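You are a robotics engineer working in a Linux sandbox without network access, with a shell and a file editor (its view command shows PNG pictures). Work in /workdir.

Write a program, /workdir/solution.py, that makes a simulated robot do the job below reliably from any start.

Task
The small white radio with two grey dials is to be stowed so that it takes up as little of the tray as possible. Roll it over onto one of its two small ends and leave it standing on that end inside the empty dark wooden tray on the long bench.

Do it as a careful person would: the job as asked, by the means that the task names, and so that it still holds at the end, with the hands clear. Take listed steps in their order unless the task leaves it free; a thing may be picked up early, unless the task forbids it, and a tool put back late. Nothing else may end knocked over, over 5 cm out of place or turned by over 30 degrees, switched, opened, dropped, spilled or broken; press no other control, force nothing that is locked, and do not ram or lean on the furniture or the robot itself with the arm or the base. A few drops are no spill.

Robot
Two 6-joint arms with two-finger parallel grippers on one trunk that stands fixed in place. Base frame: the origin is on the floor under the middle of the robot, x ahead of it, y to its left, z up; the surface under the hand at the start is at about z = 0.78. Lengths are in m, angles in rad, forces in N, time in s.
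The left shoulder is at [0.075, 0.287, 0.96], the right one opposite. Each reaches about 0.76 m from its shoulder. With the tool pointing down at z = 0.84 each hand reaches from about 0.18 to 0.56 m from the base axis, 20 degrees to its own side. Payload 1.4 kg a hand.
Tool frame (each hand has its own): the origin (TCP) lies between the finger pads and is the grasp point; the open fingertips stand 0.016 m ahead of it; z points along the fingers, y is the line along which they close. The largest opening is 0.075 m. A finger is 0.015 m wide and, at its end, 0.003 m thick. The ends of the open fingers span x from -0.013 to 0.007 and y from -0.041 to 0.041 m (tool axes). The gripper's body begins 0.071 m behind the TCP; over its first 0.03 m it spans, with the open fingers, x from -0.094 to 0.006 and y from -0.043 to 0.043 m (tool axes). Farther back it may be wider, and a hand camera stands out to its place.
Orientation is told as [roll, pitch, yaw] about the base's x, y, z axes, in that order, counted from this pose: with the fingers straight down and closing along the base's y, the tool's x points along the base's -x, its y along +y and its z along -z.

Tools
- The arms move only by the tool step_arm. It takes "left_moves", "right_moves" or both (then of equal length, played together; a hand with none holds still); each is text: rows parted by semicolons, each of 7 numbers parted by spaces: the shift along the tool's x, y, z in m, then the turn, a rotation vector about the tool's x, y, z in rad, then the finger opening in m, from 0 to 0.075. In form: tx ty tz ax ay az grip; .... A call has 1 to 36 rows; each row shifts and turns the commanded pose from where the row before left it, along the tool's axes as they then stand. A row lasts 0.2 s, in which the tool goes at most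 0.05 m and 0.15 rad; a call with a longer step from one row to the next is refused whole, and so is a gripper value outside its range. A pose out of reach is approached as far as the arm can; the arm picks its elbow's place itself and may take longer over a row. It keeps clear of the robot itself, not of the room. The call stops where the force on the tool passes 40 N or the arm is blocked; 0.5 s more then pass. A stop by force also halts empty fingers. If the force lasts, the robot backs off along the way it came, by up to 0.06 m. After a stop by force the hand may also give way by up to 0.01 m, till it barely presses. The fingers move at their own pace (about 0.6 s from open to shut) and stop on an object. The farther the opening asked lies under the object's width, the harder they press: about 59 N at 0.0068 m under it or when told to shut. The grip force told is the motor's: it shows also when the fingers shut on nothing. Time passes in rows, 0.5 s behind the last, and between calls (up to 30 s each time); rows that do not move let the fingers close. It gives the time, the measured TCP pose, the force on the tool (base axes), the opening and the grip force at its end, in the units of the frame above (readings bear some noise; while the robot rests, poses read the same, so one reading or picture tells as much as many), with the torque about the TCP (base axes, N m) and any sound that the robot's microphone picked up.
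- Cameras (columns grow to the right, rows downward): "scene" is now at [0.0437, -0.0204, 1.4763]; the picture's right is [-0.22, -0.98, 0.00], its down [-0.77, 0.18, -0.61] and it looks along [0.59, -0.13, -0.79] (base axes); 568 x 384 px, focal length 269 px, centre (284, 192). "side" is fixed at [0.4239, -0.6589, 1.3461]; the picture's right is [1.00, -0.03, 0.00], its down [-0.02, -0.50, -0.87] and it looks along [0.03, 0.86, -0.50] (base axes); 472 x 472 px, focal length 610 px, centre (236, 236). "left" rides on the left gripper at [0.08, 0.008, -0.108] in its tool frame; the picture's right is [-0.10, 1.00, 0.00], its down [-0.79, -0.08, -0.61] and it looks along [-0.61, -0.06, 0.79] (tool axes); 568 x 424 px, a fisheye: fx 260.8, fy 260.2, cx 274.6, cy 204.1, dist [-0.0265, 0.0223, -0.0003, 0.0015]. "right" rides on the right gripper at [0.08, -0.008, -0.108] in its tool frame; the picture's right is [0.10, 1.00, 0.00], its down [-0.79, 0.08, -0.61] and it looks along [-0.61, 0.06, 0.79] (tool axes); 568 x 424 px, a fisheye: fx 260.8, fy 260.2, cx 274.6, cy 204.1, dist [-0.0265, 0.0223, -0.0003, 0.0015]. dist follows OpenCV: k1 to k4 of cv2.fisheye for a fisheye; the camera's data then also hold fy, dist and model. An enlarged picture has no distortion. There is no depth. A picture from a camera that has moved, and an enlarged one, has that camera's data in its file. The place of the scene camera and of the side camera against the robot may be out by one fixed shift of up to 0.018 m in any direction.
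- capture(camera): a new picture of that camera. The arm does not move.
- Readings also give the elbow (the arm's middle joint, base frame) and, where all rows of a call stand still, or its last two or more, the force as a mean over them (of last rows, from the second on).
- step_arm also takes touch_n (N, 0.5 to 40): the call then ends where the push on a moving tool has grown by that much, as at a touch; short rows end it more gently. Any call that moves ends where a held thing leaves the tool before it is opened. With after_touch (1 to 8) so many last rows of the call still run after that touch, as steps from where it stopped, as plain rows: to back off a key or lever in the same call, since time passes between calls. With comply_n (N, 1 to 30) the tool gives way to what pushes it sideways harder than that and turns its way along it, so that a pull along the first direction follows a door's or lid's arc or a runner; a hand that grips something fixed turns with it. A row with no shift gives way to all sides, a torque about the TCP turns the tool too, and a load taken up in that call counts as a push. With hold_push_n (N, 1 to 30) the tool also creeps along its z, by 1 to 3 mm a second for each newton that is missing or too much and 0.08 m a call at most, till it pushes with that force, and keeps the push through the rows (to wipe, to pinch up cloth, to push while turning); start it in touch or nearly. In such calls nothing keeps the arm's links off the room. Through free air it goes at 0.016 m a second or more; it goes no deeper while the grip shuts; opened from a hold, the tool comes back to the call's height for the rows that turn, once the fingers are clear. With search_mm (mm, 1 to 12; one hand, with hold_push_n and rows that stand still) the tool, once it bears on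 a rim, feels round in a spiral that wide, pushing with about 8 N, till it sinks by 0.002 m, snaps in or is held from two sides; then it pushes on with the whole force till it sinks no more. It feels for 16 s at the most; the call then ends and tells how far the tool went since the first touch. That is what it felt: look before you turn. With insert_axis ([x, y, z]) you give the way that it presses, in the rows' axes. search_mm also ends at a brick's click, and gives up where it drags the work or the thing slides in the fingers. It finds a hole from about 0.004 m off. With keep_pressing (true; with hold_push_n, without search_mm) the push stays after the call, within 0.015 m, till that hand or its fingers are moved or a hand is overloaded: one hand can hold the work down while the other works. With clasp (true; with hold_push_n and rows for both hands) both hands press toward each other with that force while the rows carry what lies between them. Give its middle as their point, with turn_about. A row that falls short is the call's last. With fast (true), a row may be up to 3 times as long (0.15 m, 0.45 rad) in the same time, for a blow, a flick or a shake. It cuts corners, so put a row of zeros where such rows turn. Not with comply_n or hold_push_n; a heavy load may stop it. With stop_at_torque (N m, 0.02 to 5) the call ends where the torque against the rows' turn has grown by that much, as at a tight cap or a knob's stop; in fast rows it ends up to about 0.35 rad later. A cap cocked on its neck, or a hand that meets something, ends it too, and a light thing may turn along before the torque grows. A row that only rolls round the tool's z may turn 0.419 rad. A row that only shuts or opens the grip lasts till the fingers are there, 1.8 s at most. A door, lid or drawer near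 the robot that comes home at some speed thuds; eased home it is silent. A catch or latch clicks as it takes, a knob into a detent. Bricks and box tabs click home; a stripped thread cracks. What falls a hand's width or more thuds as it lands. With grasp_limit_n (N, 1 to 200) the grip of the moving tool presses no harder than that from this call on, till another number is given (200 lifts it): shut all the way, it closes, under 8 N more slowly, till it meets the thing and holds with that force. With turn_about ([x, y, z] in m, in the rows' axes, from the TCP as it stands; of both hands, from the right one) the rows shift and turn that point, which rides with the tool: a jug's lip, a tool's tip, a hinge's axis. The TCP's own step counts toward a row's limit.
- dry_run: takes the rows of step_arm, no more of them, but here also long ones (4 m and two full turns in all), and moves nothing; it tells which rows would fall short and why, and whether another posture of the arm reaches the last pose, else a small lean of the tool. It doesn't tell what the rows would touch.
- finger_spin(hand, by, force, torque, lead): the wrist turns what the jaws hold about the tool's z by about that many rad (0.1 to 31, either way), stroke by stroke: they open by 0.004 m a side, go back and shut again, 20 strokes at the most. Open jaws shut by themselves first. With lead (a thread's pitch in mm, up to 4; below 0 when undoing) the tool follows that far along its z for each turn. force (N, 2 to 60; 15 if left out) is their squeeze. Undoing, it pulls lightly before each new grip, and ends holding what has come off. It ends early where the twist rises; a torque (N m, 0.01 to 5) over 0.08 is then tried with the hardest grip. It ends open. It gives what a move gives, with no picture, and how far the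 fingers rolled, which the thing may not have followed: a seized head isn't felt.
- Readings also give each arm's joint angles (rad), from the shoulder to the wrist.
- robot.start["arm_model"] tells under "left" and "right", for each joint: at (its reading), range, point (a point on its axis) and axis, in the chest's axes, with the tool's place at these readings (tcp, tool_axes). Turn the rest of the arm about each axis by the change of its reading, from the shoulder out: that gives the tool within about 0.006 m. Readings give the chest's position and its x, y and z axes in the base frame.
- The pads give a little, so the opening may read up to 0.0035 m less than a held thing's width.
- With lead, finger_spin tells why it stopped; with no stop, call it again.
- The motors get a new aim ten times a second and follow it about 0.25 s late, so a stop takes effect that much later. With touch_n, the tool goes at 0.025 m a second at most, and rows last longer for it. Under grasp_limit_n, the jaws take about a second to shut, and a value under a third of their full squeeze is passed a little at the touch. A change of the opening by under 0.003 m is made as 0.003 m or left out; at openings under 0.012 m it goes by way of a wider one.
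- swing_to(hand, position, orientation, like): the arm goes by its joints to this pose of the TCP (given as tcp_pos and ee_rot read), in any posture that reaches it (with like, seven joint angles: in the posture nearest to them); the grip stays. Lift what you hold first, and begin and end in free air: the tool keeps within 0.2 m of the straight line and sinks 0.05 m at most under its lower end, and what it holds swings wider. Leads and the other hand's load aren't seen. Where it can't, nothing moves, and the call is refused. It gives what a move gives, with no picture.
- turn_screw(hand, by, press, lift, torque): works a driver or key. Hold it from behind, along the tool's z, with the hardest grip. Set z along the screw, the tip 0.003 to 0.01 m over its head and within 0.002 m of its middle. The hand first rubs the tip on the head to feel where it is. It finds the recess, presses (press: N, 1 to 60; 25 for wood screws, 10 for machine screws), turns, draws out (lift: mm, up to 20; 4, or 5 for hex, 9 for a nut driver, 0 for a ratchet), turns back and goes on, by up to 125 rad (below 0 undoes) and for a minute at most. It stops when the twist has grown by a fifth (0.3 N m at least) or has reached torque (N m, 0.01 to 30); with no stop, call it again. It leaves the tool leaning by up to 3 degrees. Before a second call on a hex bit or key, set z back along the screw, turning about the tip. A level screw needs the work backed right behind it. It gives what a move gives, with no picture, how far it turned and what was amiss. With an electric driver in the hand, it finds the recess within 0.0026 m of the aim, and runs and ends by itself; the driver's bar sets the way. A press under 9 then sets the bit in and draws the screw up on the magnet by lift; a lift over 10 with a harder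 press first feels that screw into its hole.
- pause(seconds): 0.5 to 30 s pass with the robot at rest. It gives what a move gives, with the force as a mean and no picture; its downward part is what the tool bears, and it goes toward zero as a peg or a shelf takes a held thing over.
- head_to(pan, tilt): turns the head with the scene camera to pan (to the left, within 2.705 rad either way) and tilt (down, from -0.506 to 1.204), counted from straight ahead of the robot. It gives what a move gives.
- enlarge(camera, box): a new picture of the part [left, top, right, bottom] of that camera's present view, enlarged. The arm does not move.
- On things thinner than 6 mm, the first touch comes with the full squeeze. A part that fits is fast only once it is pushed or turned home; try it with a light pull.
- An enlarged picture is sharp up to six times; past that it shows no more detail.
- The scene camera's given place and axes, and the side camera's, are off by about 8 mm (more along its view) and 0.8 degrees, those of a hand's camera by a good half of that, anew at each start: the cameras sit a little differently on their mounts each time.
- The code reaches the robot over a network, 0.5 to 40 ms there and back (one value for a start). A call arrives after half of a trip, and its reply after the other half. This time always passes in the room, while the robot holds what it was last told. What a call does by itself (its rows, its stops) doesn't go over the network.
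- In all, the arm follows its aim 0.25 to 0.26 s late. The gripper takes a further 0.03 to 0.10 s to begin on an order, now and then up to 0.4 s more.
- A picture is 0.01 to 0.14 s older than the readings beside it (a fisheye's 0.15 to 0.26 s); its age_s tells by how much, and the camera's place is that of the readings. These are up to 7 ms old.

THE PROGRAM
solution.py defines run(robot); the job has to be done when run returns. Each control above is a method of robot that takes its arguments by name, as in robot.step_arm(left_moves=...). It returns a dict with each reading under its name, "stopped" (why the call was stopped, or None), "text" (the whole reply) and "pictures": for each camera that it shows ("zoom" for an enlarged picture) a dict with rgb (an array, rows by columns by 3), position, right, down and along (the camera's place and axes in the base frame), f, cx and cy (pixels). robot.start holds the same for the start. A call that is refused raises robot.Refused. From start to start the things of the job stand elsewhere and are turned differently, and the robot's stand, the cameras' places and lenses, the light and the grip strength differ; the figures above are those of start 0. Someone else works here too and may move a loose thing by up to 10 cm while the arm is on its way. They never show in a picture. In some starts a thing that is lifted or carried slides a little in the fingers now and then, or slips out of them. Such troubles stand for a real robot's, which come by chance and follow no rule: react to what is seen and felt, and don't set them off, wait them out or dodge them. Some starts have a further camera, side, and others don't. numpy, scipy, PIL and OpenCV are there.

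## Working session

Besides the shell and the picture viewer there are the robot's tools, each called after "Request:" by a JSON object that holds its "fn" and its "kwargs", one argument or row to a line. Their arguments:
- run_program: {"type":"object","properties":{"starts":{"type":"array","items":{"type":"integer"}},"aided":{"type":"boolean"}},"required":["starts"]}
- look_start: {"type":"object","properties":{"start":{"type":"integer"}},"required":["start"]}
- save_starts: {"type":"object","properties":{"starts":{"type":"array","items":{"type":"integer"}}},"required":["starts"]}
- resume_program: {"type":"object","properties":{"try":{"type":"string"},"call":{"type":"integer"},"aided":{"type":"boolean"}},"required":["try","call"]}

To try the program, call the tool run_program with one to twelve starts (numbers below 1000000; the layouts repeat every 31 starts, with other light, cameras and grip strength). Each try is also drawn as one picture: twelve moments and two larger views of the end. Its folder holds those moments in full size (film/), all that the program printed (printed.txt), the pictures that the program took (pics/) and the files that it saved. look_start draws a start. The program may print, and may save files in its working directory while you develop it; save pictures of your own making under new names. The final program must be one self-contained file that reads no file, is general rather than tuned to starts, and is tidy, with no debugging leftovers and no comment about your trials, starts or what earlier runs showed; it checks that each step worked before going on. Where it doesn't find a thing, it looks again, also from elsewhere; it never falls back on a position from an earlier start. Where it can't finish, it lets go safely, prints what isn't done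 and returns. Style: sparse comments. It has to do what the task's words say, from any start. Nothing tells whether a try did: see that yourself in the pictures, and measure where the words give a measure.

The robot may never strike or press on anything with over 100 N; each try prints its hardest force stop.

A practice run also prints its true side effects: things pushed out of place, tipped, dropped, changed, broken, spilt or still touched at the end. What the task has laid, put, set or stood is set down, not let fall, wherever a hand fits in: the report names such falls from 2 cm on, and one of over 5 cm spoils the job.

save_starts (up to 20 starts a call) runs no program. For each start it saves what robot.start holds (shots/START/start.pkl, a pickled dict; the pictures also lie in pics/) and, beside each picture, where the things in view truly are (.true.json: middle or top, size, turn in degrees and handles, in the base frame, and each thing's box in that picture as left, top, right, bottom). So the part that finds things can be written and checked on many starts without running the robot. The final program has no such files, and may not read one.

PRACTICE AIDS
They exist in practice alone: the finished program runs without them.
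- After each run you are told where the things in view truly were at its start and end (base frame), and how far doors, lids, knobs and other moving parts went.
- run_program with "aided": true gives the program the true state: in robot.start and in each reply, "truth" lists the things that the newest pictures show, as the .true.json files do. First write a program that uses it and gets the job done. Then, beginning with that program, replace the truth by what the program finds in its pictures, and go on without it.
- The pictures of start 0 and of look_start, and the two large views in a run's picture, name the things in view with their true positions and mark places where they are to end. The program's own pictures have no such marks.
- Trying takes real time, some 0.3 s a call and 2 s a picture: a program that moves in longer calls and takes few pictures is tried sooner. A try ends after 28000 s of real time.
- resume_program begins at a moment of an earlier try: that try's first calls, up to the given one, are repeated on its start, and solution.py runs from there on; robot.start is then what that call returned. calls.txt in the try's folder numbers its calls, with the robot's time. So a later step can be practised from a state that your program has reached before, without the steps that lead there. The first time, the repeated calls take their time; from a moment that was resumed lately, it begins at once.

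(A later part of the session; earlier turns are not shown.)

View /workdir/runs/050_start163/film.png

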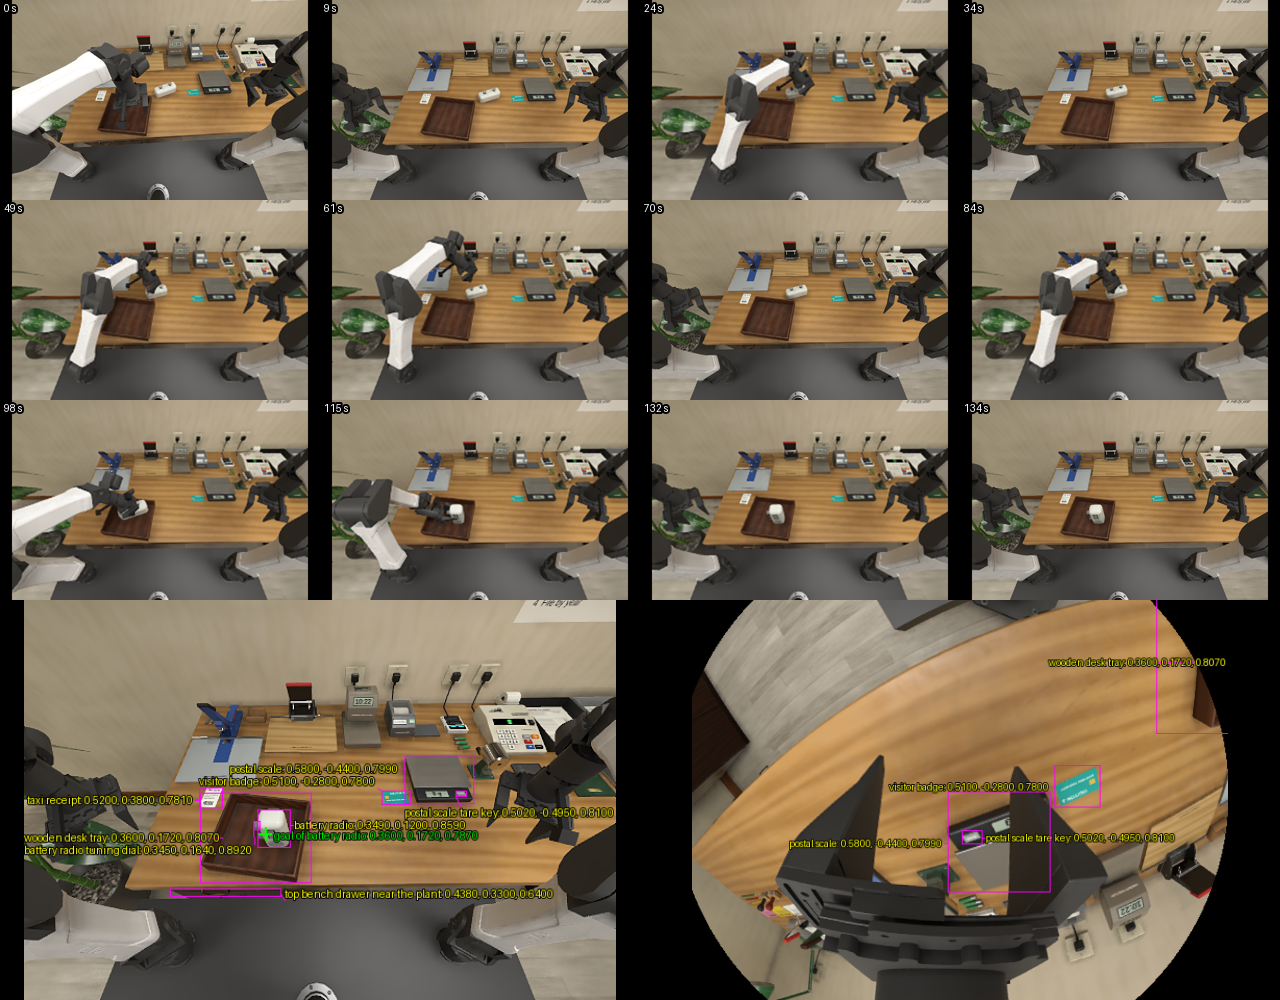

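```bash
cd /workdir && cmp solution.py solution_050.py && cmp solution.py runs/050_start163/solution.py && echo same; grep -n "#" solution.py | grep -v -- "-----" | cut -c1-140; grep -n "^import\|^from" solution.py
```

```text
same
13:# Rounded boxes. The radio's x runs along it, its y across its faces, its z toward the dials.
224:# `grip` is the tool's pose in the radio's frame, `goal` the pose in which the radio is to be left.
513:    # A fingertip may come to rest on the rim, so the room for the hand is judged a little higher up.
631:# A model is a list of convex parts; `brightness` tells if a part is lighter or darker than what is around it.
638:# Per part, `seen` is the share of its outline that is in sight and `found` the share that lies on an edge.
867:        # The camera sits a little to one side on its mount; the fingers in its picture show by how much.
1044:            # The tray stands on the bench, which shows by how much the camera's height is out.
1252:        # Each touch-down aims lower by the gap last seen, so a small gap that stays is the camera's error.
2:import itertools
3:from collections import namedtuple
5:import cv2
6:import numpy as np
7:from scipy import ndimage
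8:from scipy.spatial.transform import Rotation
```

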